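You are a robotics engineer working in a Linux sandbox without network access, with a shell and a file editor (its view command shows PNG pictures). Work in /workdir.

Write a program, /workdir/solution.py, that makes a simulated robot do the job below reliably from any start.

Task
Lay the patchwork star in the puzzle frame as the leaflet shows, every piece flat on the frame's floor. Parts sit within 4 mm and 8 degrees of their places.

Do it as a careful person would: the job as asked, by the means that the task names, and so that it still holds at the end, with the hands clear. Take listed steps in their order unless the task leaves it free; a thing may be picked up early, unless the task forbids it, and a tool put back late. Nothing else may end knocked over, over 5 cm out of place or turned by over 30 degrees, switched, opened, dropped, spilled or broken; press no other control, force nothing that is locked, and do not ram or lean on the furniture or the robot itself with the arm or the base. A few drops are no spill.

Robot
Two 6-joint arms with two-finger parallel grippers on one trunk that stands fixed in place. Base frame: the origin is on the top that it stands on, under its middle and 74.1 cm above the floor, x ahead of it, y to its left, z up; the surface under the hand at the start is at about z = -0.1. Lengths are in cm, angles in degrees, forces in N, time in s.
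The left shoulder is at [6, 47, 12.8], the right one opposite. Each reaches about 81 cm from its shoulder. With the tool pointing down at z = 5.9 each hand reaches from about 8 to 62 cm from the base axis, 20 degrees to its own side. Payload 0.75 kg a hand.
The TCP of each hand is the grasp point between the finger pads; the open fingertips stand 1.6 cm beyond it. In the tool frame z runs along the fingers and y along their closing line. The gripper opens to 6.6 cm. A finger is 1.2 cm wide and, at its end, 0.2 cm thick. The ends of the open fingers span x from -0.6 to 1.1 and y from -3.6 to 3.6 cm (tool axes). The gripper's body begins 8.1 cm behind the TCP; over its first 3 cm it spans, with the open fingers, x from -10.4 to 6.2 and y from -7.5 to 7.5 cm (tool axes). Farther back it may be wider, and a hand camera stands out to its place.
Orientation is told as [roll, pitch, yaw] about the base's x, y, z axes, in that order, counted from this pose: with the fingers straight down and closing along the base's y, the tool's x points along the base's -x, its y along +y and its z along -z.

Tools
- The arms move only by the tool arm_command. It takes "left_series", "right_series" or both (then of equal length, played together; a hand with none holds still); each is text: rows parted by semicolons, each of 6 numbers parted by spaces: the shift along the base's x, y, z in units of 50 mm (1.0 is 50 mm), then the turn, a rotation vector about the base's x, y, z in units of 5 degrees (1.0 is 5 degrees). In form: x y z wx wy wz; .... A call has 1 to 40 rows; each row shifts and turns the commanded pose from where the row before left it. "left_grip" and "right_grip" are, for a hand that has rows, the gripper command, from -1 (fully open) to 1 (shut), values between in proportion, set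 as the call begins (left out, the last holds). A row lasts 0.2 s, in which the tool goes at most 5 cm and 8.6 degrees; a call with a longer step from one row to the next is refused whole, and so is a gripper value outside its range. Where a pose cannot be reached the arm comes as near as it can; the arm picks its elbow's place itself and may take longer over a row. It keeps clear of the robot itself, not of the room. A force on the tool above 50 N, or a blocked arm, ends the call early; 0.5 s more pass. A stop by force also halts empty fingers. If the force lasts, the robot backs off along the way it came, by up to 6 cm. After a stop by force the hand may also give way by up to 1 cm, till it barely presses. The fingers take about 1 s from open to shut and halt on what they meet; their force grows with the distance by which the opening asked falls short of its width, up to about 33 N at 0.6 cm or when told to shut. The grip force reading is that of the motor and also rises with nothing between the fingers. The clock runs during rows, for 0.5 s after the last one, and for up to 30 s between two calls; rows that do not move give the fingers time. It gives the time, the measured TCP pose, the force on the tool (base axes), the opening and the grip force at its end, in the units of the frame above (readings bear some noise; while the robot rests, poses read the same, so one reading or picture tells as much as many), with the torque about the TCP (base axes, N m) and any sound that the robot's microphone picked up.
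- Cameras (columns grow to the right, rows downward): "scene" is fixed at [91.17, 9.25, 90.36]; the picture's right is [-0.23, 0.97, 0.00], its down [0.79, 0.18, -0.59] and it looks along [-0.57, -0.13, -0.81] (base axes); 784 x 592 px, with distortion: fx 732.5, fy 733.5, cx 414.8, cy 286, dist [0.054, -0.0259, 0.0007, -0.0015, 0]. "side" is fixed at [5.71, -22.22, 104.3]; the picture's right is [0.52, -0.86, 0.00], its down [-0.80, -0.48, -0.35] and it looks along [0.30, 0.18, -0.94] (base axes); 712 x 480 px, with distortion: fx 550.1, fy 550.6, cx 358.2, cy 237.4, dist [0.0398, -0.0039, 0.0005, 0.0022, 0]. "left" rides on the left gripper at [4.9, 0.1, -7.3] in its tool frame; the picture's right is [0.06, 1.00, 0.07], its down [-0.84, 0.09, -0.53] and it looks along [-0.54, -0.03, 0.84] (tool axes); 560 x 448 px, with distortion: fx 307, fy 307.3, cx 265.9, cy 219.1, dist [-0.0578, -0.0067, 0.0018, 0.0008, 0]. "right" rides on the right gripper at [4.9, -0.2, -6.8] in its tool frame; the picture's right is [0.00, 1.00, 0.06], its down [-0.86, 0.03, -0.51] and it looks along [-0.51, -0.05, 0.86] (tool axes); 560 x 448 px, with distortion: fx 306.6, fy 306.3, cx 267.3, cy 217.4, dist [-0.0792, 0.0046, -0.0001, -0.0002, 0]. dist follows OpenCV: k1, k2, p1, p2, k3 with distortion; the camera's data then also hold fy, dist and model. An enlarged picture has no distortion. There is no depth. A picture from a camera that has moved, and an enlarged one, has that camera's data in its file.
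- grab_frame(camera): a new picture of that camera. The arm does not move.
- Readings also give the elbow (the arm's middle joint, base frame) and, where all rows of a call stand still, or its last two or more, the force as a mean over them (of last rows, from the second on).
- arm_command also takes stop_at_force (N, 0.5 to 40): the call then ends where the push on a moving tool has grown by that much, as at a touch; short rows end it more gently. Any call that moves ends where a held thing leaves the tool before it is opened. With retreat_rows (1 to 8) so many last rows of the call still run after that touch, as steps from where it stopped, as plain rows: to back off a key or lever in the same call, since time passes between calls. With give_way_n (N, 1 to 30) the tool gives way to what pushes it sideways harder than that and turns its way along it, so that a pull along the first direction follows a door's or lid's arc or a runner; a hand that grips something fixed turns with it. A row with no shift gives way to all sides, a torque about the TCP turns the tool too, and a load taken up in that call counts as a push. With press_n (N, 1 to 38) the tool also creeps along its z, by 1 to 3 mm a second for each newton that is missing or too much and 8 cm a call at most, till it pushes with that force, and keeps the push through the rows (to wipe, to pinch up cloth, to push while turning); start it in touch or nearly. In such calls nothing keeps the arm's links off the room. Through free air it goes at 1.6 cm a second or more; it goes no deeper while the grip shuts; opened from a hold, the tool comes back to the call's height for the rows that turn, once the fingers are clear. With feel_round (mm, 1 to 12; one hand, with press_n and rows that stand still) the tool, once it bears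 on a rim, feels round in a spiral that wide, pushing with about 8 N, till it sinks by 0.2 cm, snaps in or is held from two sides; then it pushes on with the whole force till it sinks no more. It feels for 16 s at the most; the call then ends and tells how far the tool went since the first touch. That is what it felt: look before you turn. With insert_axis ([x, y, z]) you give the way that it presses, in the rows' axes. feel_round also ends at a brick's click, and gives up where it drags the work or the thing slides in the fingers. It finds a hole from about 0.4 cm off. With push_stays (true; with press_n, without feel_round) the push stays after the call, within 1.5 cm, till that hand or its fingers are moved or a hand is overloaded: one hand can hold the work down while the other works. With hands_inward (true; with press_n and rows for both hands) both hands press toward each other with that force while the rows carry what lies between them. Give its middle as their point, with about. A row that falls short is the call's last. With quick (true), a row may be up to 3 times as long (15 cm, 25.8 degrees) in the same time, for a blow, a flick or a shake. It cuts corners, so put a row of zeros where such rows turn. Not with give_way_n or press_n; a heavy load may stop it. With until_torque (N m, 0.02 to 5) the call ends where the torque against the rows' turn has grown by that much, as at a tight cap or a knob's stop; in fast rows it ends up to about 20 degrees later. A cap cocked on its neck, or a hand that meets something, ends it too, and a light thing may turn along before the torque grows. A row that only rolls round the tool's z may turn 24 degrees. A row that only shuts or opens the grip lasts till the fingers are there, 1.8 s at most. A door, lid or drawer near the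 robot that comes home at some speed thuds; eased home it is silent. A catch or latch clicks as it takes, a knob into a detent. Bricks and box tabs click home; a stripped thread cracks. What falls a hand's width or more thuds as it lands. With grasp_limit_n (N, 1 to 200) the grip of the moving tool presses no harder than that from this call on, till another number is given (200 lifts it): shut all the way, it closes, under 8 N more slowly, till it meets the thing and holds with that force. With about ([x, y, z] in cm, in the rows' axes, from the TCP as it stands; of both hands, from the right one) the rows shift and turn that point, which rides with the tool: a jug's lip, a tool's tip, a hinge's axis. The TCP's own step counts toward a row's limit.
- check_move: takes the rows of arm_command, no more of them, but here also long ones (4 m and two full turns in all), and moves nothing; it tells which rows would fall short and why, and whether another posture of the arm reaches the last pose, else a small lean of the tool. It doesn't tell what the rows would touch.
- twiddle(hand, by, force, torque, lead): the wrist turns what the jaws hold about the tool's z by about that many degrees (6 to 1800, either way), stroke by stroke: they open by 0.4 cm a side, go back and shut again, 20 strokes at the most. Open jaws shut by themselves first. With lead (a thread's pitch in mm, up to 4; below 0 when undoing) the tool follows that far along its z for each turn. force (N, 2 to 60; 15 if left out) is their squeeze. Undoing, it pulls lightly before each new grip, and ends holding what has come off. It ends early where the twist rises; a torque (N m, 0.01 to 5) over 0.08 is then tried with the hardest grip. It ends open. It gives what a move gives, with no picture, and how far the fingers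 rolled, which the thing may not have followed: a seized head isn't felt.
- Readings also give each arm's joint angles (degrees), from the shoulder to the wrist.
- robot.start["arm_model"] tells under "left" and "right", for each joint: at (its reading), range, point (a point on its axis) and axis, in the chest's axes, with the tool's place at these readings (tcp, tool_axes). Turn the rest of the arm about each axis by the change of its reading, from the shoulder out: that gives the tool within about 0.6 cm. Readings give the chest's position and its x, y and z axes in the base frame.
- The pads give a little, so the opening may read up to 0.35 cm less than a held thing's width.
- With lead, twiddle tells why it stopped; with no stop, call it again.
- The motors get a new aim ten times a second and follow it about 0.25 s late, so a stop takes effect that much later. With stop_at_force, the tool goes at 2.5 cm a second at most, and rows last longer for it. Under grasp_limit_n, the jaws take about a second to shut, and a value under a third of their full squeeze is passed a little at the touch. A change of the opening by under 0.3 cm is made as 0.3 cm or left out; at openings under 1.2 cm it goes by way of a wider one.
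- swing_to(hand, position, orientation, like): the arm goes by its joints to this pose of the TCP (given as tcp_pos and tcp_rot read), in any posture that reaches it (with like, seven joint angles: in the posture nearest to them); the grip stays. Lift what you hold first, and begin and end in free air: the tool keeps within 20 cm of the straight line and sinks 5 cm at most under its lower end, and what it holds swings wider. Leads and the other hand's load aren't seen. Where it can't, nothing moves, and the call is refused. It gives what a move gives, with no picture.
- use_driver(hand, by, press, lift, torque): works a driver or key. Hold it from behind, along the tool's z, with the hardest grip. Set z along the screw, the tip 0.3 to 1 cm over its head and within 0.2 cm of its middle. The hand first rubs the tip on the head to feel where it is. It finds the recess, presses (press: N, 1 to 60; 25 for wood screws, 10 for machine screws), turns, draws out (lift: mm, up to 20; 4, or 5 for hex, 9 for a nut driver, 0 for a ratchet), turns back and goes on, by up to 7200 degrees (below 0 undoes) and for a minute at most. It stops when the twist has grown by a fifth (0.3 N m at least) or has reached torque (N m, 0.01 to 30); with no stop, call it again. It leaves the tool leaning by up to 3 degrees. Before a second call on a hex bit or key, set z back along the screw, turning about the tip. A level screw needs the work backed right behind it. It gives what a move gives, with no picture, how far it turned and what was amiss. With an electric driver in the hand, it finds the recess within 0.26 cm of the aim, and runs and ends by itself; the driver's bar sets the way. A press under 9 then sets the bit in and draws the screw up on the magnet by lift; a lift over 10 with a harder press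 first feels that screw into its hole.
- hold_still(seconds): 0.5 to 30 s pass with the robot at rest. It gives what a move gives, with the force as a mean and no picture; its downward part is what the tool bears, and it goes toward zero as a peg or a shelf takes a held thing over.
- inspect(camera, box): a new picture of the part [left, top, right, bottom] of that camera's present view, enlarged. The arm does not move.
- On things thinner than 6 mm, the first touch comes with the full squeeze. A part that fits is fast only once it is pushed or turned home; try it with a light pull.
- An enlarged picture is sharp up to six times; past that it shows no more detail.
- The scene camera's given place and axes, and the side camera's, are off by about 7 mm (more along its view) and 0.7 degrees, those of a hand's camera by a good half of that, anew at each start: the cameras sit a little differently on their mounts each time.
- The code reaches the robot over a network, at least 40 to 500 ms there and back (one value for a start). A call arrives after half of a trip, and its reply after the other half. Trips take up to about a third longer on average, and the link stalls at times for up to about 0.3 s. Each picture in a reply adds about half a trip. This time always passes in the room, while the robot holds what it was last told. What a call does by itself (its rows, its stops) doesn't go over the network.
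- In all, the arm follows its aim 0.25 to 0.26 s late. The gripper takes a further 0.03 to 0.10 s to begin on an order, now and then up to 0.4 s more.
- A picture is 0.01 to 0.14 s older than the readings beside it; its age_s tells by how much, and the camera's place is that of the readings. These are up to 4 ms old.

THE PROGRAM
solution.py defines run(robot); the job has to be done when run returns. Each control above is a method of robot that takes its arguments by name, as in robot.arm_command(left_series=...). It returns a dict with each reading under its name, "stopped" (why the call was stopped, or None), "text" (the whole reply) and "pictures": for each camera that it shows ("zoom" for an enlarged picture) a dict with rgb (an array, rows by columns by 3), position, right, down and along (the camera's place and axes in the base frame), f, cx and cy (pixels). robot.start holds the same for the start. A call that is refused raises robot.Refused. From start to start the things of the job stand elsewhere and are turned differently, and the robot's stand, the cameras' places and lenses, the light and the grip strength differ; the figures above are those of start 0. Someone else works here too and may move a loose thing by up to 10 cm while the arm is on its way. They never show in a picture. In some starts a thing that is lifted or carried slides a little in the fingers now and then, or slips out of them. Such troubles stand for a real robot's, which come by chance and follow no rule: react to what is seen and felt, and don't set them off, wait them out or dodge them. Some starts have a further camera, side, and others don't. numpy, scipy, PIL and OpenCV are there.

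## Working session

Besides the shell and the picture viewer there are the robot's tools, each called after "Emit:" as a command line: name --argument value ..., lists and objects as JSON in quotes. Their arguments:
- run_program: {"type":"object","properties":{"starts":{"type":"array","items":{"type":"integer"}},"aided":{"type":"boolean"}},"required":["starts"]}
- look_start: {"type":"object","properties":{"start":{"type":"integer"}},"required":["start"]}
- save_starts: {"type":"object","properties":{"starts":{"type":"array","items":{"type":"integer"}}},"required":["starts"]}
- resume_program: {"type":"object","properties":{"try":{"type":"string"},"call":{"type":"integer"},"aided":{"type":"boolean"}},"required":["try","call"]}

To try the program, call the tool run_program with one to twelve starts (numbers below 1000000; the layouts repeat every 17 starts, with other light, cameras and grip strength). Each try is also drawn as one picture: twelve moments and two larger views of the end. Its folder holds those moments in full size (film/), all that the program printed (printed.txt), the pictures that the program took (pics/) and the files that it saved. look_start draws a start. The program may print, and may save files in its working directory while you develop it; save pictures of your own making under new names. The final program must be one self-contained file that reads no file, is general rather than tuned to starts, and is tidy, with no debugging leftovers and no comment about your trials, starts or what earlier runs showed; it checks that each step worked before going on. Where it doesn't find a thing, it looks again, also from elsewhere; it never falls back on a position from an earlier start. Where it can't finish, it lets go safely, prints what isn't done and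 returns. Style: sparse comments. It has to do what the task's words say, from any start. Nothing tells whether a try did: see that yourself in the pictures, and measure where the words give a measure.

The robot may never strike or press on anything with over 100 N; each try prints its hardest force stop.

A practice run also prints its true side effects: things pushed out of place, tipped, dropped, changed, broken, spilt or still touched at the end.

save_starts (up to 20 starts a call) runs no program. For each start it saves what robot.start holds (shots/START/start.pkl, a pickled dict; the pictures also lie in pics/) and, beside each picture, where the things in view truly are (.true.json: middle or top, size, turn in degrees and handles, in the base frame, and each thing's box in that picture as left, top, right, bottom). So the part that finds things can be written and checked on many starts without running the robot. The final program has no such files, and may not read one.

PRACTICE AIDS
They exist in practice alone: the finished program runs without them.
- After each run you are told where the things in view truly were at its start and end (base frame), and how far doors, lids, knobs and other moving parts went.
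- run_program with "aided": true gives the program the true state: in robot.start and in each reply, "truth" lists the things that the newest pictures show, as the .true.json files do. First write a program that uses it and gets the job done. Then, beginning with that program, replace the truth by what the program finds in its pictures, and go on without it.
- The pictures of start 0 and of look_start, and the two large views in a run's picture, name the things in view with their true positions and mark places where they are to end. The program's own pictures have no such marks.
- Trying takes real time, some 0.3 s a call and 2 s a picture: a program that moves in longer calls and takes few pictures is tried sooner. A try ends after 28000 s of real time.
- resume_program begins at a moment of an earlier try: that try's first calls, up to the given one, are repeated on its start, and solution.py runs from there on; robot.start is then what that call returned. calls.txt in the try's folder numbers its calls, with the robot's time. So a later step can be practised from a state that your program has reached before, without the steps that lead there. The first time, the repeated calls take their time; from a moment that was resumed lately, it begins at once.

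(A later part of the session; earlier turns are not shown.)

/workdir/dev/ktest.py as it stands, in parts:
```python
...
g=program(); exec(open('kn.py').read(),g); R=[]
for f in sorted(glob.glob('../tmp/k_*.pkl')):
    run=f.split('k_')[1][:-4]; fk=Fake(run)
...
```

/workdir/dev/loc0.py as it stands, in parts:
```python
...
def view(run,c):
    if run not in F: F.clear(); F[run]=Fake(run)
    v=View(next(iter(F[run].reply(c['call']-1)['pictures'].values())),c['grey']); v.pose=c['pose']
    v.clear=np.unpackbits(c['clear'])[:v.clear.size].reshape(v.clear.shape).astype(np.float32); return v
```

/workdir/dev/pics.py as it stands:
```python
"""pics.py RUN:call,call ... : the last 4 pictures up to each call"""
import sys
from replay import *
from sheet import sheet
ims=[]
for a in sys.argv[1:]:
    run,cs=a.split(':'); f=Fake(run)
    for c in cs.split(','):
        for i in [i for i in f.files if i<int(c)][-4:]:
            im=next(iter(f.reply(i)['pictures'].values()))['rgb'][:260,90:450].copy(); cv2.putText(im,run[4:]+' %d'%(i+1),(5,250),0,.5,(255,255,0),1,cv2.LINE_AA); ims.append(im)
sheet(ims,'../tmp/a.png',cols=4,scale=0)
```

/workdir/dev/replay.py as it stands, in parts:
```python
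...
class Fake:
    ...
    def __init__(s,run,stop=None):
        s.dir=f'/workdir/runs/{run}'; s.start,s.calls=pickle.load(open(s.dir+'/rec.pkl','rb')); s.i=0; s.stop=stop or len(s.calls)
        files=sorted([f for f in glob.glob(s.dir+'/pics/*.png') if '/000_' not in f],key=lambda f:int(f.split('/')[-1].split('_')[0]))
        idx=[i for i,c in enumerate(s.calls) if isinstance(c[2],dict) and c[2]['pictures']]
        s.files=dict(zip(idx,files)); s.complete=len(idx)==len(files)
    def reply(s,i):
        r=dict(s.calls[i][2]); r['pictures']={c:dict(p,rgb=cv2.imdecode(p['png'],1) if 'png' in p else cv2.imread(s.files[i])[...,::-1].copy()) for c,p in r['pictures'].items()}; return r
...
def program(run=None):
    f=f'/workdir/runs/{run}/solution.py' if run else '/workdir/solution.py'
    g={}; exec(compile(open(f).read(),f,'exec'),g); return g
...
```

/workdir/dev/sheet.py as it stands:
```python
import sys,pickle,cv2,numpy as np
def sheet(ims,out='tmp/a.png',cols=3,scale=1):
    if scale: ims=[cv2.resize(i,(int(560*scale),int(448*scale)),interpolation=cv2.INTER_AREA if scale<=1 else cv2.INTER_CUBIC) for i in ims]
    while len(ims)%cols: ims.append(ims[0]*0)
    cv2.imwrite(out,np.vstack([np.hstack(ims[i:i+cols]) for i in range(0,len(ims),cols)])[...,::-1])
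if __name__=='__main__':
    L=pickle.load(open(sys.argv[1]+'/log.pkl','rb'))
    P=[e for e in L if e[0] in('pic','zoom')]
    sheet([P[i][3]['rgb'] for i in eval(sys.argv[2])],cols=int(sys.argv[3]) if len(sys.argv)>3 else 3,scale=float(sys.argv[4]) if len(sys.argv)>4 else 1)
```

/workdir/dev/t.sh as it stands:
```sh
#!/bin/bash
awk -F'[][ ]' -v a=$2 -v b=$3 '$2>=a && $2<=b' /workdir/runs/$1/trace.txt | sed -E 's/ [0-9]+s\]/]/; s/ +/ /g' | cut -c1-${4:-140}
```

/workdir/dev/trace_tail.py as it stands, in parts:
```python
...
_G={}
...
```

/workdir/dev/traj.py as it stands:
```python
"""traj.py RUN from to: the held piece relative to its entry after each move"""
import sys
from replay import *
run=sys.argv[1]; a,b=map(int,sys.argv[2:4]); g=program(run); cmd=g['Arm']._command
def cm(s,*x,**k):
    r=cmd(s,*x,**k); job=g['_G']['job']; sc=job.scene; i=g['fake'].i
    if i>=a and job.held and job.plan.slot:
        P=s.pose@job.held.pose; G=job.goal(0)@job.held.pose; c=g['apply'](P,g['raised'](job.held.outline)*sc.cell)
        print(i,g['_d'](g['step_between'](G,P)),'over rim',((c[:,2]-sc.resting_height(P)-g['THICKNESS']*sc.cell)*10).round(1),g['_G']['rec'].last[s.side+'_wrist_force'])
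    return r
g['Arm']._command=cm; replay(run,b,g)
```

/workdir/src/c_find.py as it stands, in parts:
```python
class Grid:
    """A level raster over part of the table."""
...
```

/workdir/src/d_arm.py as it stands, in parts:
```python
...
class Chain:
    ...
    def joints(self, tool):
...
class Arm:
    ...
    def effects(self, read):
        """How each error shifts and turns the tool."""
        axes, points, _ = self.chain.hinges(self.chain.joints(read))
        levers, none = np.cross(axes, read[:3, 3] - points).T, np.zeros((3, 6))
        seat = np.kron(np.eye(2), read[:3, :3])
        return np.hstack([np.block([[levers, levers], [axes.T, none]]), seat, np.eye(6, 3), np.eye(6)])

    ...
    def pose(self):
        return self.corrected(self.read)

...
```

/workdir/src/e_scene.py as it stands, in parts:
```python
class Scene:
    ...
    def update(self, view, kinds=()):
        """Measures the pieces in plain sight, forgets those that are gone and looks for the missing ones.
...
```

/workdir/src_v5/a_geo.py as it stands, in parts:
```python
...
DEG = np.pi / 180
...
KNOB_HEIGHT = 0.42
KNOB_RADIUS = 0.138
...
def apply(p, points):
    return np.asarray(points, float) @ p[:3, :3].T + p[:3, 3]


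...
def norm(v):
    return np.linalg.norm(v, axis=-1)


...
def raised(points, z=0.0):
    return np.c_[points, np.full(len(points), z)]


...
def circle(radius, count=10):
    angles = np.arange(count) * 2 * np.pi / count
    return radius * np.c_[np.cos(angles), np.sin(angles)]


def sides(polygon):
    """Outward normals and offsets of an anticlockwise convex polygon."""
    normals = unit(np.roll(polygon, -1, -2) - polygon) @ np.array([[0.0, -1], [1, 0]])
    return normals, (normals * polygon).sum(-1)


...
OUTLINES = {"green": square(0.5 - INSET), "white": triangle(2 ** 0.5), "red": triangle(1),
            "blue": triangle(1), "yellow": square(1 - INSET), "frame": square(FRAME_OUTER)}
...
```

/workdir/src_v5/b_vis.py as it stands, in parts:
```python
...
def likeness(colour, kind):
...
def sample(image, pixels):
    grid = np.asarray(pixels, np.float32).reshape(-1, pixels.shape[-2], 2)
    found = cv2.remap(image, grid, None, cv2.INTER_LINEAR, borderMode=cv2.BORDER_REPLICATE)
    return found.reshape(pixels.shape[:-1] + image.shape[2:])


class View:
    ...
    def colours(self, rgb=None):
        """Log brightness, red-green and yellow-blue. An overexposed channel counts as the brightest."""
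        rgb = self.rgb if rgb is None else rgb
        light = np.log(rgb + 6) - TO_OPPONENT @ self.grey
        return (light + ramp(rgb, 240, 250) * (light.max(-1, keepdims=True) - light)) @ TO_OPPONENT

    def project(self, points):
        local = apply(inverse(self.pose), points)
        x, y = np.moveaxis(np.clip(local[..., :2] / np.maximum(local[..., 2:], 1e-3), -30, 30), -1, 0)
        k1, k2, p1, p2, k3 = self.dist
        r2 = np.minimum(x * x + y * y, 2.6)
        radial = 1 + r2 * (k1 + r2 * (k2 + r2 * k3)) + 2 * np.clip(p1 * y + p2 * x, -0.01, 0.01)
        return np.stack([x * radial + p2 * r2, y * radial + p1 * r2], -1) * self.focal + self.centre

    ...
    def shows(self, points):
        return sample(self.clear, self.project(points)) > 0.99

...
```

View /workdir/tmp/a.png

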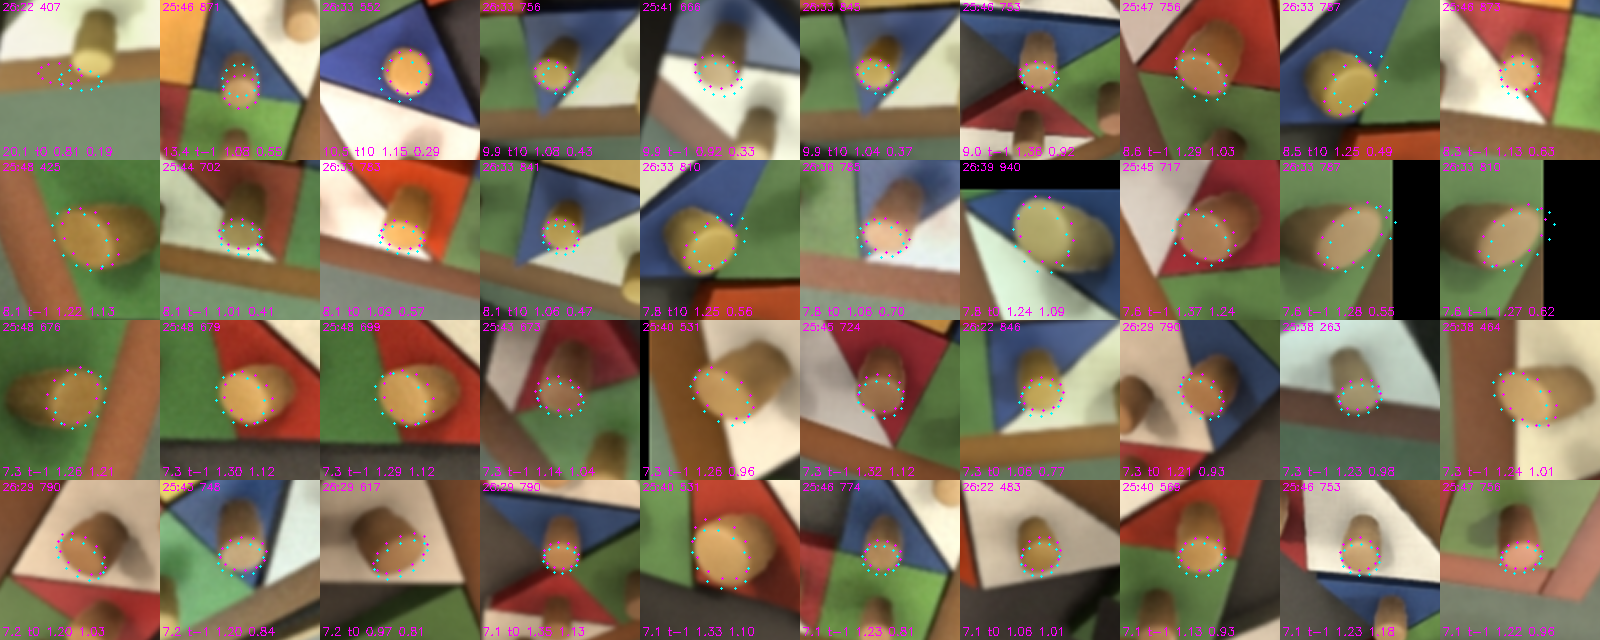

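```bash
cd /workdir/dev; cat > k2.py <<'E'
import sys
from replay import *
g=program(); globals().update({k:g[k] for k in 'Grid raised circle apply sample norm likeness KNOB_RADIUS KNOB_HEIGHT DEG unit'.split()})
leans = Grid((-0.25, -0.25), (0.26, 0.26), 0.0125).points.reshape(-1, 2)
for f in sorted(glob.glob('../tmp/k_*.pkl')):
    run=f.split('k_')[1][:-4]; fk=Fake(run); R=[]
    for e in pickle.load(open(f,'rb'))[:50:2]:
        P=[p for p in e['pieces'] if p[2] and p[3]]
        if not P: continue
        v=g['View'](next(iter(fk.reply(e['call']-1)['pictures'].values())),e['grey']); v.pose=e['pose']; cell=e['cell']
        for k,p,_,_,vs in P:
            rs=np.arange(0.7,1.31,0.05); rings=np.array([raised(circle(KNOB_RADIUS*s,24)) for s in rs])
            c=sample(v.rgb,v.project(apply(p,(raised(leans,1)[:,None]*KNOB_HEIGHT+rings[:,None])*cell)))
            s=np.sqrt(norm(c[2:]-c[:-2])).mean(-1); i,j=np.unravel_index(s.argmax(),s.shape)
            d=p[:3,:3].T@(apply(p,[0,0,KNOB_HEIGHT*cell])-v.pose[:3,3]); t=d[:2]/-d[2]
            R.append((rs[i+1],*leans[j],*t))
    R=np.array(R); h=(R[:,1:3]*R[:,3:]).sum()/(R[:,3:]**2).sum()
    print(run,len(R),'cell %.2f radius x%.2f = %.3f height x%.3f = %.3f'%(cell,R[:,0].mean(),R[:,0].mean()*cell*KNOB_RADIUS,1+h,(1+h)*cell*KNOB_HEIGHT),np.percentile(norm(R[:,1:3])/DEG,[50,90,100]).round(1),np.percentile(norm(R[:,1:3]-h*R[:,3:])/DEG,[50,90,100]).round(1))
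E
time python k2.py
```

```text
025_start38 89 cell 4.39 radius x0.98 = 0.597 height x0.935 = 1.724 [2.3 4.1 7.4] [0.9 2.6 5.3]
025_start39 15 cell 4.44 radius x0.98 = 0.599 height x0.926 = 1.728 [2.  3.  3.6] [0.5 1.  1.2]
025_start40 119 cell 4.38 radius x0.99 = 0.600 height x0.922 = 1.696 [ 3.   5.1 12.3] [0.9 2.4 9.9]
025_start41 80 cell 4.34 radius x1.00 = 0.596 height x0.933 = 1.700 [2.4 4.2 9.3] [1.  2.2 7.8]
025_start42 27 cell 4.76 radius x0.98 = 0.643 height x0.930 = 1.857 [3.2 5.1 5.5] [0.9 1.9 2.9]
025_start43 59 cell 4.75 radius x0.99 = 0.646 height x0.930 = 1.854 [3.  5.1 6.8] [0.9 2.5 6.6]
025_start44 82 cell 4.67 radius x0.99 = 0.637 height x0.932 = 1.829 [2.3 4.4 7.2] [0.9 1.9 3.5]
025_start45 48 cell 4.37 radius x1.00 = 0.603 height x0.926 = 1.701 [2.3 4.  5.1] [0.7 2.5 4.8]
025_start46 65 cell 4.20 radius x1.00 = 0.579 height x0.926 = 1.635 [2.6 4.6 6.8] [1.1 2.7 5. ]
025_start47 34 cell 4.41 radius x0.98 = 0.596 height x0.918 = 1.703 [2.7 5.8 6.6] [1.2 2.1 3. ]
025_start48 67 cell 4.58 radius x0.98 = 0.621 height x0.930 = 1.789 [2.3 4.6 5.8] [0.9 1.6 3.5]
025_start49 31 cell 4.68 radius x1.00 = 0.644 height x0.922 = 1.813 [3.  4.4 5.1] [0.8 1.7 2.9]
026_start22 75 cell 4.44 radius x0.99 = 0.609 height x0.928 = 1.730 [3.  4.5 6.6] [0.9 2.  8.6]
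026_start29 25 cell 4.20 radius x1.00 = 0.579 height x0.920 = 1.625 [3.  5.4 6.6] [0.9 2.2 6. ]
026_start33 44 cell 4.21 radius x1.00 = 0.580 height x0.936 = 1.655 [3.1 5.6 9. ] [1.2 4.8 8.7]
026_start36 68 cell 4.83 radius x1.00 = 0.665 height x0.925 = 1.875 [2.9 4.7 7.6] [0.9 2.2 5.6]
026_start39 27 cell 4.44 radius x0.99 = 0.603 height x0.937 = 1.746 [2.9 3.7 4.6] [1.1 2.3 4. ]
026_start41 96 cell 4.33 radius x0.99 = 0.595 height x0.931 = 1.695 [2.6 4.2 5.8] [1.  2.4 3.9]
real	0m50.421s
user	0m45.579s
sys	0m5.921s
```

```bash
cd /workdir/dev; python - <<'E'
import pickle
for r in ('026_start41','026_start36','026_start33'):
    st,calls=pickle.load(open(f'../runs/{r}/rec.pkl','rb'))
    T=calls[-1][2]['truth']
    for t in T[:3]: print({k:v for k,v in t.items() if k not in('box',)})
E
```

```text
{'name': 'puzzle frame', 'centre': [26.3, 6.5, 0.5], 'size': [20.9, 20.9, 2.1], 'yaw': 8.0, 'tilt': 0, 'foot_top_z': [-0.6, 1.5]}
{'name': 'large square', 'centre': [26.3, 6.4, 2.1], 'size': [8.6, 8.6, 2.7], 'yaw': 8.0, 'tilt': 0, 'foot_top_z': [0.7, 3.5]}
{'name': 'red triangle', 'centre': [32.5, 9.7, 2.1], 'size': [4.2, 4.2, 2.7], 'yaw': -81.0, 'tilt': 0, 'foot_top_z': [0.7, 3.5]}
{'name': 'puzzle frame', 'centre': [32.6, -1.8, 0.8], 'size': [23.4, 23.4, 2.4], 'yaw': -86.0, 'tilt': 0, 'foot_top_z': [-0.4, 2.0]}
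{'name': 'large square', 'centre': [32.6, -1.7, 2.7], 'size': [9.6, 9.6, 3.0], 'yaw': 94.0, 'tilt': 0, 'foot_top_z': [1.1, 4.2]}
{'name': 'red triangle', 'centre': [29.5, 5.4, 2.7], 'size': [4.7, 4.7, 3.0], 'yaw': 4.0, 'tilt': 0, 'foot_top_z': [1.1, 4.2]}
{'name': 'puzzle frame', 'centre': [36.9, -3.7, 1.0], 'size': [20.4, 20.4, 2.1], 'yaw': 16.0, 'tilt': 0, 'foot_top_z': [0.0, 2.0]}
{'name': 'large square', 'centre': [36.9, -3.7, 2.6], 'size': [8.4, 8.4, 2.6], 'yaw': -164.0, 'tilt': 0, 'foot_top_z': [1.3, 3.9]}
{'name': 'red triangle', 'centre': [40.8, -9.3, 2.6], 'size': [4.1, 4.1, 2.6], 'yaw': -164.0, 'tilt': 0, 'foot_top_z': [1.3, 3.9]}
```

```bash
cd /workdir/dev; cat > k3.py <<'E'
from replay import *
g=program(); globals().update({k:g[k] for k in 'Grid raised circle apply sample norm likeness OUTLINES DEG unit sides Body hidden'.split()})
ts=np.arange(-0.08,0.32,0.004)
for f in sorted(glob.glob('../tmp/k_*.pkl'))[::2]:
    run=f.split('k_')[1][:-4]; fk=Fake(run); R=[]
    for e in pickle.load(open(f,'rb'))[:45]:
        P=[p for p in e['pieces'] if p[2] and not p[3] and p[0] in('red','blue','green','yellow')]
        if not P: continue
        v=g['View'](next(iter(fk.reply(e['call']-1)['pictures'].values())),e['grey']); v.pose=e['pose']; cell=e['cell']; v.clear=np.unpackbits(e['clear']).reshape(448,560).astype(np.float32)
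        for k,p,_,_,vs in P:
            O=OUTLINES[k]; eye=apply(np.linalg.inv(p),v.pose[:3,3])/cell
            for a,b,n in zip(O,np.roll(O,-1,0),sides(O)[0]):
                if (eye[:2]-a)@n/eye[2]<0.5 or norm(eye)*cell>26: continue
                pts=a+np.linspace(.3,.7,9)[:,None]*(b-a); W=apply(p,np.array([raised(pts,-t) for t in ts])*cell)
                if not v.shows(W).all(): continue
                c=cv2.GaussianBlur(sample(v.rgb,v.project(W)).mean(1)[:,None],(1,0),0,sigmaY=2)[:,0]; d=norm(np.gradient(c,axis=0)); h=ts<0.1
                R.append((ts[h][d[h].argmax()],ts[~h][d[~h].argmax()]))
    R=np.array(R); print(run,len(R),np.median(R,0).round(3),np.percentile(R[:,1]-R[:,0],[25,50,75]).tolist())
E
python k3.py; grep -n "THICKNESS\|KNOB_HEIGHT" ../src/*.py | cut -c1-170
```

```text
025_start38 7 [0.   0.21] [0.20200000000000018, 0.2120000000000002, 0.2560000000000002]
025_start40 8 [0.   0.21] [0.20700000000000018, 0.2100000000000002, 0.2170000000000002]
025_start42 6 [0.   0.21] [0.20400000000000018, 0.2160000000000002, 0.2160000000000002]
025_start44 6 [0.   0.21] [0.20500000000000018, 0.20800000000000018, 0.20800000000000018]
025_start46 6 [0.   0.21] [0.20200000000000018, 0.2100000000000002, 0.2150000000000002]
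025_start48 11 [0.   0.21] [0.20800000000000018, 0.2120000000000002, 0.2180000000000002]
026_start22 6 [0.  0.2] [0.20400000000000018, 0.20400000000000018, 0.20700000000000018]
026_start33 9 [0.   0.21] [0.20400000000000018, 0.2120000000000002, 0.2120000000000002]
026_start39 8 [0.  0.2] [0.20400000000000018, 0.20600000000000018, 0.20900000000000019]
../src/a_geo.py:20:THICKNESS = 0.2
../src/a_geo.py:21:KNOB_HEIGHT = 0.42
../src/a_geo.py:165:        return [(self.outline, -THICKNESS, 0), (circle(KNOB_RADIUS * 1.05), 0, KNOB_HEIGHT)]
../src/a_geo.py:185:        self.place = turned @ flat(*place, THICKNESS - FRAME_DEPTH, yaw * DEG)
../src/b_vis.py:105:        both = np.r_[points, points - axes[:, 2] * THICKNESS * cell]
../src/c_find.py:54:    colour, seen = grid.redraw(view, z - THICKNESS * cell / 2)
../src/c_find.py:75:                         ("knob", raised(circle(KNOB_RADIUS / 2), KNOB_HEIGHT * 0.85))):
../src/c_find.py:147:        sunk = self.ground - places[..., 2, 3] - places[..., 2, 2] * KNOB_HEIGHT * self.cell
../src/c_find.py:153:        turned_over = pose(-UP * THICKNESS * self.cell, turn(unit(np.array([1.0, 1, 0])) * np.pi))
../src/e_scene.py:94:            return self.frame.pose[2, 3] + (THICKNESS - FRAME_DEPTH) * self.cell
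../src/e_scene.py:95:        return self.table_z + THICKNESS * self.cell + 0.3
../src/e_scene.py:116:        knob = apply(piece.pose, [UP * KNOB_HEIGHT * self.cell])
../src/f_plan.py:57:                knob = apply(other.pose, UP * KNOB_HEIGHT * cell) - tools[..., :3, 3]
../src/f_plan.py:80:        stops = sorted(raised(spots, scene.table_z + THICKNESS * cell), key=lambda stop: abs(stop[1]) + 0.3 * abs(stop[0] - 25))
../src/f_plan.py:140:            point, yaw = np.r_[far - unit(far) * (depth - 0.7), -THICKNESS * cell / 2], np.arctan2(*-normal[::-1])
../src/f_plan.py:152:            knob = apply(other.pose, UP * KNOB_HEIGHT * self.scene.cell)
../src/f_plan.py:165:        lift = max(-(apply(slants[best], raised(piece.outline, -THICKNESS))[:, 2].min() + THICKNESS) * cell - 0.25, 0)
../src/f_plan.py:176:        foot = apply(piece.pose, UP * KNOB_HEIGHT * cell)
../src/f_plan.py:177:        points = apply(piece.pose, raised(rim_points(piece.outline * 0.65, 0, 3), -THICKNESS) * cell)
../src/g_job.py:256:            arm.glide(self.goal(THICKNESS * scene.cell + 0.8))
../src/g_job.py:268:        rim, exact = THICKNESS * self.scene.cell, 0.05 if tight else 0.1
```

```bash
cd /workdir/dev; sed -i 's/^THICKNESS = 0.2$/THICKNESS = 0.215/; s/^KNOB_HEIGHT = 0.42/KNOB_HEIGHT = 0.39/' ../src/a_geo.py; ./build.sh dev; cat > kn.py <<'E'
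def knob_lean(view, body, cell):
    """The lean of a piece's knob against this pose, from where the picture shows the rim of its top."""
    leans = Grid((-0.33, -0.33), (0.34, 0.34), 0.015).points.reshape(-1, 2)
    rings = np.array([raised(circle(KNOB_RADIUS * scale, 24)) for scale in (0.7, 0.88, 1.12)])
    points = apply(body.pose, (raised(leans, 1)[:, None] * KNOB_HEIGHT + rings[:, None]) * cell)
    top, inner, outer = view.colours(sample(view.rgb, view.project(points)))
    scores = (np.sqrt(norm(inner - outer)) - norm(top - top.mean(1, keepdims=True)) + 0.2 * likeness(top, "knob")+0.15*top[...,0]).mean(1)
    _G['q']=scores.max(),scores.max()-scores[norm(leans)<0.04].max()
    return leans[scores.argmax()]
E
rm -f ../tmp/a.png; time python ktest.py
```

```text
1916 solution.py
yellow 96 [0.9 1.8 2.  3.1]
green 1014 [0.9 1.7 4.2 6.1]
red 770 [1.7 3.4 5.4 8.6]
blue 478 [ 1.9  3.5  7.  16.5]
white 956 [ 0.9  1.9  3.6 18.9]
[(np.float64(11.2), 10.0), (np.float64(10.0), 10.0), (np.float64(9.5), 10.0), (np.float64(9.5), 10.0), (np.float64(10.6), 10.0), (np.float64(10.5), 10.0), (np.float64(7.1), 10.0), (np.float64(9.1), 10.0)]
real	1m24.620s
user	1m14.796s
sys	0m10.212s
```

View /workdir/tmp/a.png

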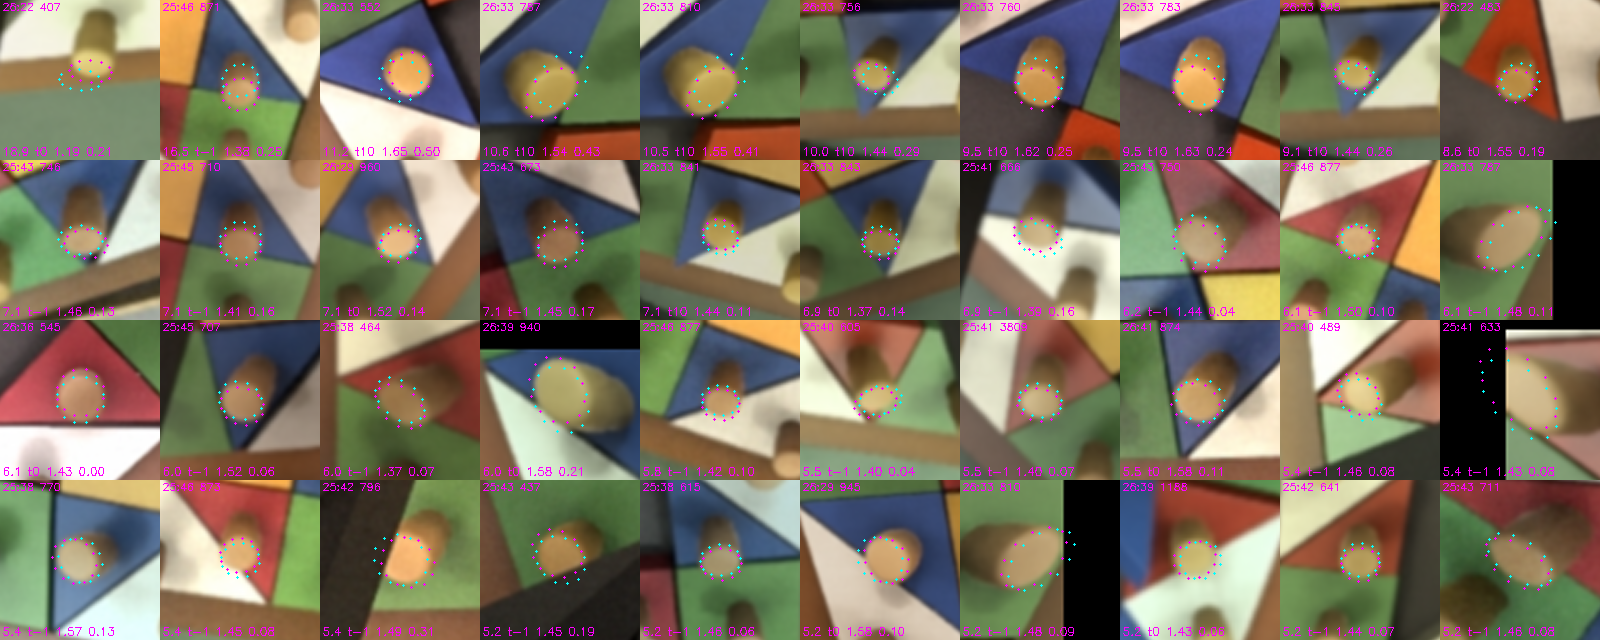

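```bash
cd /workdir/dev; export OMP_NUM_THREADS=1 OPENBLAS_NUM_THREADS=1; (python traj.py 026_start33 534 548 > ../tmp/t33.txt &) ; python traj.py 026_start39 872 926 | sed 's/over rim//; s/  */ /g' > ../tmp/t39.txt; cat ../tmp/t33.txt | sed 's/over rim.*\] \[/[/'; grep -v "^90[0-9]\|^91[0-5]\|^89[0-4]" ../tmp/t39.txt; ./t.sh 026_start39 1158 1182 140; ./t.sh 026_start39 350 369 140
```

```text
534 [-0.4 -0.4 10.9  0.2  0.1  0.1] [1.5, -2.1, -1.2]
535 [ 0.9 -1.  10.4 -0.1 -0.4  0.1] [-0.6, 0.5, 0.7]
536 [ 0.4 -0.3  7.5  0.2 -0.1  0.1] [-0.1, 1.7, 3.3]
537 [-1.5  0.4  3.4  0.8  0.3 -0. ] [-2.8, 4.0, 5.2]
538 [-2.6  2.2  3.5  1.2  0.6 -0.4] [-2.1, -0.7, 1.7]
539 [-1.6  4.8  3.7  1.4  1.2 -0.5] [-0.2, -4.0, 2.5]
540 [-1.6  7.9  3.6  1.7  1.7 -0.2] [-0.8, -1.8, 0.2]
541 [-1.1  8.1  2.3  1.7  1.6  0. ] [-0.3, -2.9, 1.0]
542 [-0.6  8.   3.4  1.8  1.6  0. ] [-4.2, 0.6, -1.7]
543 [1.2 6.6 3.5 1.2 1.3 0.2] [-2.6, -1.5, 0.6]
544 [1.7 8.3 3.7 1.4 1.5 0.1] [0.3, -5.0, 4.5]
545 [1.8 8.2 3.7 1.4 1.5 0.1] [-0.5, -2.0, 3.2]
546 [2.  7.8 3.2 1.  1.3 0.2] [1.2, -6.6, 6.4]
872 [-1.8 0.3 21. 0.7 -0.1 -0.1] [11.7 12.7 12.6 11.6] [1.1, 0.3, -0.2]
873 [-0.8 1.1 21.1 0.9 -0.2 0.3] [11.7 13.1 12.8 11.4] [0.7, 1.1, -2.0]
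874 [-0.3 1.1 21. 0.9 -0.3 0.2] [11.7 13.1 12.6 11.2] [1.2, 1.0, -0.5]
875 [-0.1 1.3 21. 1. -0.3 0.2] [11.6 13.1 12.7 11.1] [2.0, 1.5, -0.4]
876 [-0.8 -0.8 21.4 0.5 0.1 0.1] [12. 12.9 13. 12.1] [-0.9, -0.5, -0.4]
877 [ 0.4 0.9 21. 1. -0.3 -0.1] [11.6 13.1 12.7 11.1] [-0.3, 0.7, -1.0]
878 [ 0.8 0.8 21. 1. -0.4 0. ] [11.7 13.2 12.6 11.1] [2.5, 2.3, -0.6]
879 [-0.1 -0.7 21.1 0.6 -0.1 -0.1] [11.8 12.8 12.6 11.6] [2.5, 1.6, -0.5]
880 [ 0.1 -0.3 22.6 0.8 -0.4 -0. ] [13.4 14.6 14. 12.8] [2.2, 2.6, -2.2]
881 [ 0.5 0.4 22.3 1. -0.5 0. ] [13.1 14.6 13.9 12.3] [1.3, 1.3, -0.5]
882 [-0. -0.2 22.5 0.8 -0.4 -0. ] [13.3 14.5 13.9 12.7] [0.2, -0.2, -0.8]
883 [ 1.7 0.3 17.4 0.9 -0.3 -0.1] [8.1 9.6 9. 7.6] [-1.6, -2.4, 11.6]
885 [ 2.4 2.5 18.9 15.1 -1.1 7.7] [ 0.5 23.2 19.6 -3.1] [-0.1, 0.5, 2.8]
886 [ 4.4 2.1 20.1 6.5 -3.5 2. ] [ 9.2 18.9 13.3 3.5] [-3.0, -4.5, 10.7]
887 [ 1.3 -0.4 20.8 0.9 -1.8 -0.9] [12.6 14. 11.3 9.9] [-3.7, -6.6, 8.3]
888 [-0.9 -0.3 17.8 0.2 -0.5 -0.8] [9.2 9.4 8.7 8.4] [-1.3, -2.8, 4.0]
889 [-0.4 1.3 21.2 0. -0.1 -0.4] [12.4 12.4 12.3 12.3] [-2.3, -3.3, -1.6]
895 [ 0.8 1.3 18.1 0. 0.1 -0.1] [9.2 9.2 9.3 9.3] [2.8, 1.5, 0.0]
896 [-0.2 -0.3 19.5 -0.4 0.4 -0.1] [10.6 10. 10.7 11.3] [0.6, 0.6, -1.4]
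897 [-0.3 -2.7 12.2 -1.3 1. -0. ] [3.6 1.6 3.2 5.1] [-2.2, -4.9, 6.1]
899 [-0.7 -1.8 12.3 0.1 0.4 0.5] [3.1 3.3 3.9 3.6] [0.9, -1.5, 2.1]
916 [ 0.3 0.6 14.4 0.6 -0. 0.1] [5. 6. 6. 5.] [5.0, 4.3, -1.5]
917 [-0.6 -0.8 15.7 0.1 0.2 -0.1] [6.7 6.8 7.1 6.9] [1.1, -0.2, -1.3]
918 [ 0.2 -0.1 15.1 0.3 0. 0. ] [5.9 6.5 6.5 6. ] [2.6, 2.7, -1.6]
919 [ 0.5 0.4 12.8 0.4 -0. 0. ] [3.6 4.2 4.2 3.5] [-2.2, -3.9, 2.4]
920 [ 0.5 -0.4 10.9 0.2 -0. 0. ] [1.9 2.2 2.2 1.9] [0.6, -1.1, 10.9]
922 [ 1.4 0.2 12.4 0.7 -0.4 0.2] [3.3 4.4 3.7 2.6] [0.6, -0.8, 1.5]
924 [ 1.3 0.3 12. 0.9 -0.6 0.3] [2.9 4.3 3.3 1.9] [0.0, -1.4, 1.4]
925 [ 1.1 2.1 48.9 0.1 -0.2 0. ] [40.2 40.3 40. 39.9] [0.2, -0.5, -2.1]
926 [ -9.8 -17.4 193. 35.1 -11. -0.1] [167.3 217.4 201.1 150.9] [-2.1, -2.9, -2.4]
[1158] inhand all 0.91 [ 0.1 -0.1 -0.1 0.5 0. -2.3] knob [ 0. -0.2 -0.6] axis [10.5 -0.9]
[1158] frame r True sup 1.00 n61 sides 4 all 0.99 n405 [ 1.4 -0.3 0. -0.1 -0.1 -0.1] cell 4.437 (35.00 -15.84 1.67 y0 t0.0)
[1159] settle True 1 [-1.3 -1. -1.7 0.3 -0.1 -0.4] [0.0, -0.8, 0.0]
[1161] inhand all 0.94 [ 0. -0. -0.1 0. -0. -0.3] knob [ 0. -0.2 -0.8] axis [10.5 -0.9]
[1161] frame r True sup 1.00 n39 sides 2 all 0.99 n330 [ 0. -0.5 0.2 0.1 0. 0. ] cell 4.437 (35.00 -15.82 1.67 y0 t0.0)
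[1161] gap 2.7
[1166] settle True 5 [ 0.8 0.5 -0.2 0.6 -0.6 -0.2] [0.2, -1.3, -0.4]
[1169] settle True 2 [-0.5 0.1 1.4 0.5 -0.3 0. ] [2.0, 3.2, 1.5]
[1177] settle False 8 [ 1.1 0.6 0.6 -0.2 0.7 -0.1] [-0.6, -3.1, -0.3]
[1177] settle True 0 [ 1.1 0.6 -0.1 -0.2 0.7 -0.1] [-0.6, -3.1, -0.3]
[1179] settle True 0 [ 0.7 1.3 4.5 0.5 -0.5 0.2] [-0.2, 0.7, -2.5]
[1182] frame r True sup 1.00 n111 sides 4 all 0.92 n581 [-0.8 0.5 -0.1 -0.1 -0. 0.1] cell 4.437 (35.03 -15.85 1.67 y0 t0.0)
[1182] GONE blue (38.16 -10.25 1.86 y90 t0.0)
[1182] LAID red moved [ 1.5 -0.1 -1.1 -0.2 0.7 0.1] off [1.57 0.01 0.01 0.26] from aim 0.5 clear 2.1 open 2 known 16 vs truth [-0.19 -0.36 -
[1182] SEARCH blue [ 38.16 -10.25 1.86]
[353] settle True 3 [-1. -0.7 0.6 0.6 -1. 0.2] [2.2, 0.8, -1.1]
[354] inhand all 1.00 [-0.1 0.1 -0. -0. 0.1 -0.3] knob [-0.4 -0.1 -1.8] axis [0.4 0. ]
[354] frame r True sup 1.00 n68 sides 3 all 0.73 n161 [ 0.4 0.3 -0.5 -0. -0.1 0. ] cell 4.444 (34.72 -15.70 1.65 y0 t0.0)
[362] settle False 8 [-1.4 0.1 -0.7 -0.1 -0.6 -0.3] [1.1, 4.4, -0.3]
[362] settle True 0 [-1.4 0.1 -1.4 -0.1 -0.6 -0.3] [1.1, 4.4, -0.3]
[364] settle True 0 [-0. 1.1 2.5 0.5 -0.3 0.4] [-0.2, 0.4, -2.1]
[367] frame r True sup 1.00 n131 sides 5 all 0.90 n400 [-0.7 1.3 1.1 -0.1 -0. -0.1] cell 4.445 (34.75 -15.77 1.63 y0 t0.0)
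[367] LAID white moved [-0.7 -0.3 -2.6 -0.1 -0.6 -0.1] off [1.2 0.04 0.02 0.14] from aim 0.4 clear 2.1 open 10 known 17 vs truth [-0.3 -0.16
[369] frame r True sup 1.00 n173 sides 6 all 0.99 n429 [-0.4 0.7 -1.4 -0. -0.1 -0.1] cell 4.444 (34.76 -15.80 1.65 y0 t0.0)
[369] TAKE green right (28.10 -9.10 1.84 y89 t0.0) -> (28.07 -9.17 1.84 y90 t0.0) slot 1 cost 0.00 yaw 0 lean 0 vs truth [-13.7 -0.3 -0.26] 
```

```bash
cd /workdir/dev; rm -f ../tmp/a.png; python pics.py 026_start39:885,923,944,1182
```

```text
(no output)
```

View /workdir/tmp/a.png

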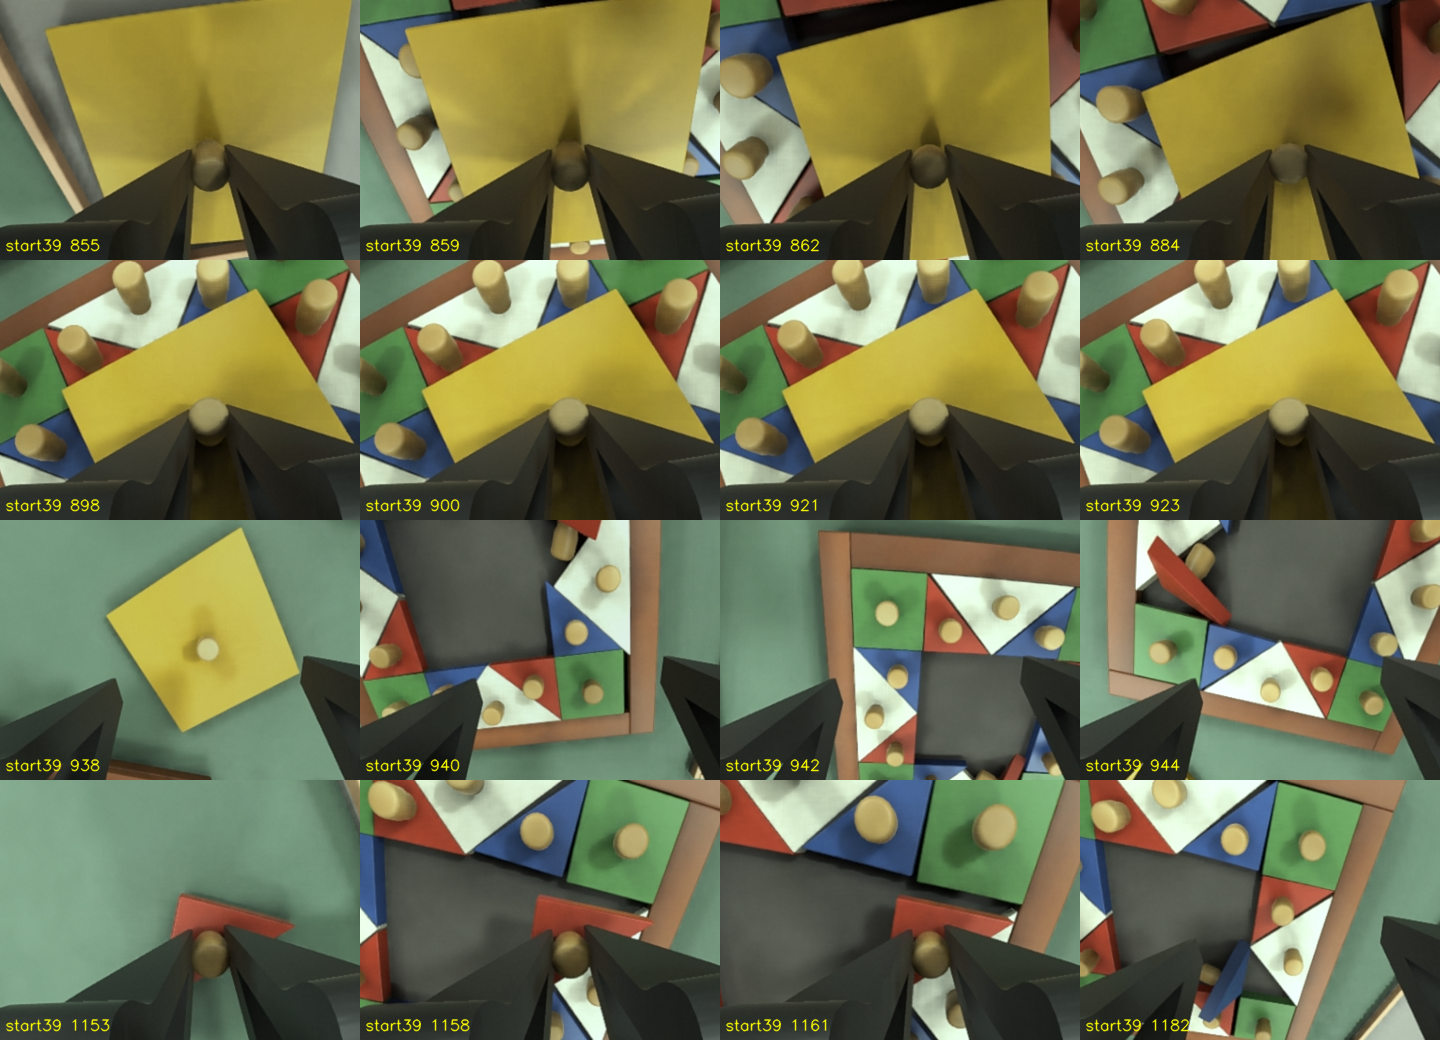

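```bash
cd /workdir/dev; cat > spring.py <<'E'
import glob,re,pickle,numpy as np,sys
R=[]
for d in sorted(sum([glob.glob(f'../runs/{r}*') for r in sys.argv[1:]],[])):
    calls=pickle.load(open(d+'/rec.pkl','rb'))[1]
    for i,(n,kw,r) in enumerate(calls[:-2]):
        for s in('left','right'):
            if s+'_grip' in kw and 0<kw[s+'_grip']<0.3 and isinstance(r,dict):
                j=max(k for k in range(i) if calls[k][0]=='arm_command'); p=calls[j][2]
                if not 0.8<p[s+'_opening']<1.5: continue
                P=[np.array(c[s+'_tcp_pos']) for c in(p,r,calls[i+1][2])]
                R.append((np.linalg.norm((P[2]-P[0])[:2])*10,np.linalg.norm((P[1]-P[0])[:2])*10,(P[1]-P[0])[2]*10,np.linalg.norm(p[s+'_wrist_force'][:2]),p[s+'_wrist_force'][2],int(d.split('/')[-1][:3]),int(d.split('start')[1]),i))
R=np.array(R); np.set_printoptions(suppress=True,precision=1)
print(len(R),'\n',np.percentile(R[:,:5],[1,50,90,99,100],axis=0)); print(R[np.argsort(-R[:,0])[:12]])
E
python spring.py 019 025 026
```

```text
637 
 [[ 0.2  0.  -3.4  0.2 -2.4]
 [ 3.2  1.7  0.   2.7  0.1]
 [10.4  7.8  0.4  5.5  2.6]
 [18.3 14.9  2.9  8.3  6.9]
 [30.9 30.1  3.8  9.7 10.5]]
[[  30.9   30.1   -4.1    6.7    5.5   19.    36.   297. ]
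 [  24.5    6.2    0.2    8.4    0.9   25.    49.   190. ]
 [  19.4    1.9   -0.2    2.1    0.    26.    39.  1304. ]
 [  18.8   18.2    0.     3.9    0.4   19.    36.    88. ]
 [  18.7    8.9   -0.4    5.     0.3   25.    49.   810. ]
 [  18.6    0.8   -1.6    0.8    7.    26.    39.   932. ]
 [  18.4    1.4   -0.6    4.4    4.7   26.    39.  1119. ]
 [  18.2   17.6   -0.5    4.4    0.7   19.    26.   312. ]
 [  18.    18.2    0.1    4.8   -0.2   19.    26.   123. ]
 [  17.9   11.2   -0.5    5.2    2.3   19.    30.   535. ]
 [  16.2   14.5    0.3    5.5    1.5   26.    39.   320. ]
 [  15.9   16.1   -1.9    5.1    1.6   25.    49.   335. ]]
```

```bash
cd /workdir/dev; cat > dumpw.py <<'E'
import sys,os
from replay import *
for d in sys.argv[1:]:
    run=d.rstrip('/').split('/')[-1]; g=program(run); A=g['Arm']; out=[]; base={}; ctx=[None,0]
    lag=lambda s:g['wrap'](s.chain.joints(s.aim)-s.chain.joints(s.read))-s.BACKLASH*s.play
    g['_hook'](A,'trace',after=lambda s,*a:base.update({s:lag(s)}))
    def b(s,goal,tol,*a,**k): ctx[:]=[(round(tol[0],2),round(tol[2],2)),ctx[1]+1]
    g['_hook'](A,'settle',before=b)
    def af(s,m,r,goal,tol): out.append((g['fake'].i,*ctx,s.effects(s.read)[:,:6]*s.chain.signs@(lag(s)-base[s]),g['step_between'](s.pose,goal),g['_G']['rec'].last[s.side+'_wrist_force']))
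    g['_hook'](A,'inch',after=af)
    def gr(s,m,r,o): out.append((g['fake'].i,'grip%.1f'%o,0,m[0],g['step_between'](m[1],s.read),m[2]))
    g['_hook'](A,'grip',before=lambda s,o:(s.effects(s.read)[:,:6]*s.chain.signs@(lag(s)-base[s]),s.read,s.opening),after=gr)
    g['fake']=Fake(run,900)
    try: g['run'](g['fake'],'/dev/null',False)
    except (End,IndexError): pass
    pickle.dump(out,open(f'../tmp/w_{run}.pkl','wb')); print(run,len(out),flush=True)
E
export OMP_NUM_THREADS=1 OPENBLAS_NUM_THREADS=1; ls -d ../runs/026* ../runs/025_start4[0249] ../runs/019_start[23]6 | xargs -P2 -n1 python dumpw.py 2>&1 | grep _start | tr '\n' ' '; cat > w2.py <<'E'
import glob,pickle,numpy as np,collections
np.set_printoptions(suppress=True,precision=1,linewidth=200); N=np.linalg.norm
D=collections.defaultdict(list); rel=[]; S=collections.defaultdict(list)
for f in sorted(glob.glob('../tmp/w_*.pkl')):
    for c,k,n,e,m,F in pickle.load(open(f,'rb')):
        D[k].append((N(e[:2])*10,e[2]*10))
        if k=='grip2.5' and .8<F<1.5: rel.append(np.r_[e[:3],m[:3]]*10)
        if k==(.07,.13): S[f[-6:-4],n].append((N(e[:2])*10,N(m[:2])*10))
print()
for k,v in D.items(): v=np.array(v); print(np.array(k),len(v),np.percentile(v[:,0],[50,90,99,100]),np.percentile(v[:,1],[0,1,10,50,90,99]))
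rel=np.array(rel); print('residual',np.percentile(N(rel[:,:2]-rel[:,3:5],axis=1),[50,90,99])); print(rel[np.argsort(-N(rel[:,3:5],axis=1))[:8]])
for k in list(S)[::12]: print(k,' '.join('%.0f/%.1f'%x for x in S[k]))
E
python w2.py
```

```text
019_start26 427 019_start36 457 025_start40 390 025_start42 404 025_start44 354 025_start49 479 026_start22 402 026_start29 420 026_start33 418 026_start36 435 026_start39 454 026_start41 454 
grip2.5 509 [ 0.  10.7 18.8 29.8] [-14.   -7.6  -2.3   0.    2.4   7.3]
[0.1 0.4] 346 [1.4 2.8 4.  5. ] [-5.8 -5.  -1.6  0.1  1.6  5. ]
[0.1 0.1] 665 [2.  3.7 5.3 7.1] [-7.6 -4.6 -1.7 -0.   2.4  5.8]
grip0.0 260 [1.9 3.7 5.5 7.6] [-13.7  -3.3  -1.4   0.    2.2   6.2]
[0.2 0.4] 210 [1.  2.1 3.5 3.8] [-6.7 -4.5 -2.8  0.2  3.5  6.5]
[0.1 0.1] 741 [ 1.4  2.9 10.6 19. ] [-13.7  -9.1  -4.9  -0.3   3.2  14. ]
[0.1 0.2] 327 [ 1.5  3.2  4.9 18. ] [-10.8  -9.1  -6.1  -0.4   3.1   6.9]
[0.1 0.1] 1324 [ 4.7 11.3 19.  27.4] [-11.3  -8.5  -4.3  -0.    4.1   7.3]
grip6.6 257 [0.  0.  3.5 5.3] [-2.6 -1.3  0.   0.   0.   1.6]
[0.3 0.1] 37 [1.1 2.6 3.8 4.2] [-5.  -4.7 -3.7 -0.9  0.9  2.5]
[0.2 0.2] 37 [ 5.6 14.2 24.2 29.8] [-9.6 -9.3 -6.7 -1.2  3.4  7.3]
[0.1 0.1] 302 [1.7 3.1 4.4 4.6] [-8.5 -8.1 -3.2  0.7  5.9 11.2]
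[1. 1.] 19 [2.5 3.8 5.  5.3] [-2.6 -2.6 -1.8  0.9  1.7  3.1]
[0.2 0.2] 56 [ 2.2  3.3 10.2 16. ] [-3.7 -2.9 -0.4  2.2  7.4 17.3]
grip3.5 3 [0.7 1.  1.1 1.1] [0.1 0.1 0.2 0.8 1.6 1.7]
grip3.6 1 [0.8 0.8 0.8 0.8] [0.6 0.6 0.6 0.6 0.6 0.6]
residual [ 2.3  6.2 15. ]
[[-27.5  11.3  -6.6 -28.2  10.5  -4.1]
 [ 11.8  10.2  -1.1  13.8  11.9   0. ]
 [-13.3  -9.8   2.  -15.6  -9.4   0.1]
 [-17.9   7.3  -1.5 -16.5   6.2  -0.5]
 [-12.2   5.8  -1.2 -14.7   6.6  -1.9]
 [  9.3  11.6  -1.9   9.9  11.6   0. ]
 [ 10.8  10.9   4.    9.2  12.   -0.2]
 [-13.5   7.5  -1.5 -12.3   7.7   0.3]]
('26', 6) 1/1.6 2/0.7 2/0.5
('26', 104) 1/1.2 1/0.2
('36', 52) 8/4.6 10/2.8 13/2.8 16/3.1 19/2.8 22/2.8 25/2.8 27/2.8
('36', 175) 8/2.6 7/1.7 5/1.7 4/1.7 2/1.6 1/1.3 1/1.0 1/1.0
('40', 97) 4/3.5 5/1.1 6/1.1 7/0.4
('42', 51) 3/4.0 5/2.0 6/1.2 7/1.2 8/1.1 9/1.5 11/1.7 12/1.1
('44', 6) 1/2.1 1/1.3 1/0.7
('44', 103) 2/1.8 3/1.3 4/1.3 5/1.2 6/1.2 5/1.1 5/1.5 5/1.5
('49', 74) 1/4.3 2/0.8 3/0.9 4/0.8 4/0.8 5/0.9 6/0.8 6/0.7
('22', 22) 2/2.5 2/0.7 3/0.7 2/1.1 1/1.2 1/0.4
('22', 123) 2/1.0 2/0.8 2/0.8 3/0.7
('29', 76) 1/2.3 2/1.3 3/0.9 3/0.6 3/0.5 4/0.5 2/1.8 1/1.1
('33', 22) 4/3.5 4/0.8 5/0.7 6/0.7
('33', 122) 0/1.9 1/0.4
('36', 108) 3/2.4 5/2.5 8/2.4 8/1.3 9/1.2 10/1.0 11/1.1 12/1.2
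('39', 62) 2/2.0 4/2.0 5/1.9 7/2.0 8/0.6 7/0.3 6/1.9 6/1.4
('41', 14) 2/3.1 3/1.4 4/0.9 5/0.9 5/0.9 6/0.2
('41', 105) 1/1.5 1/0.7
```

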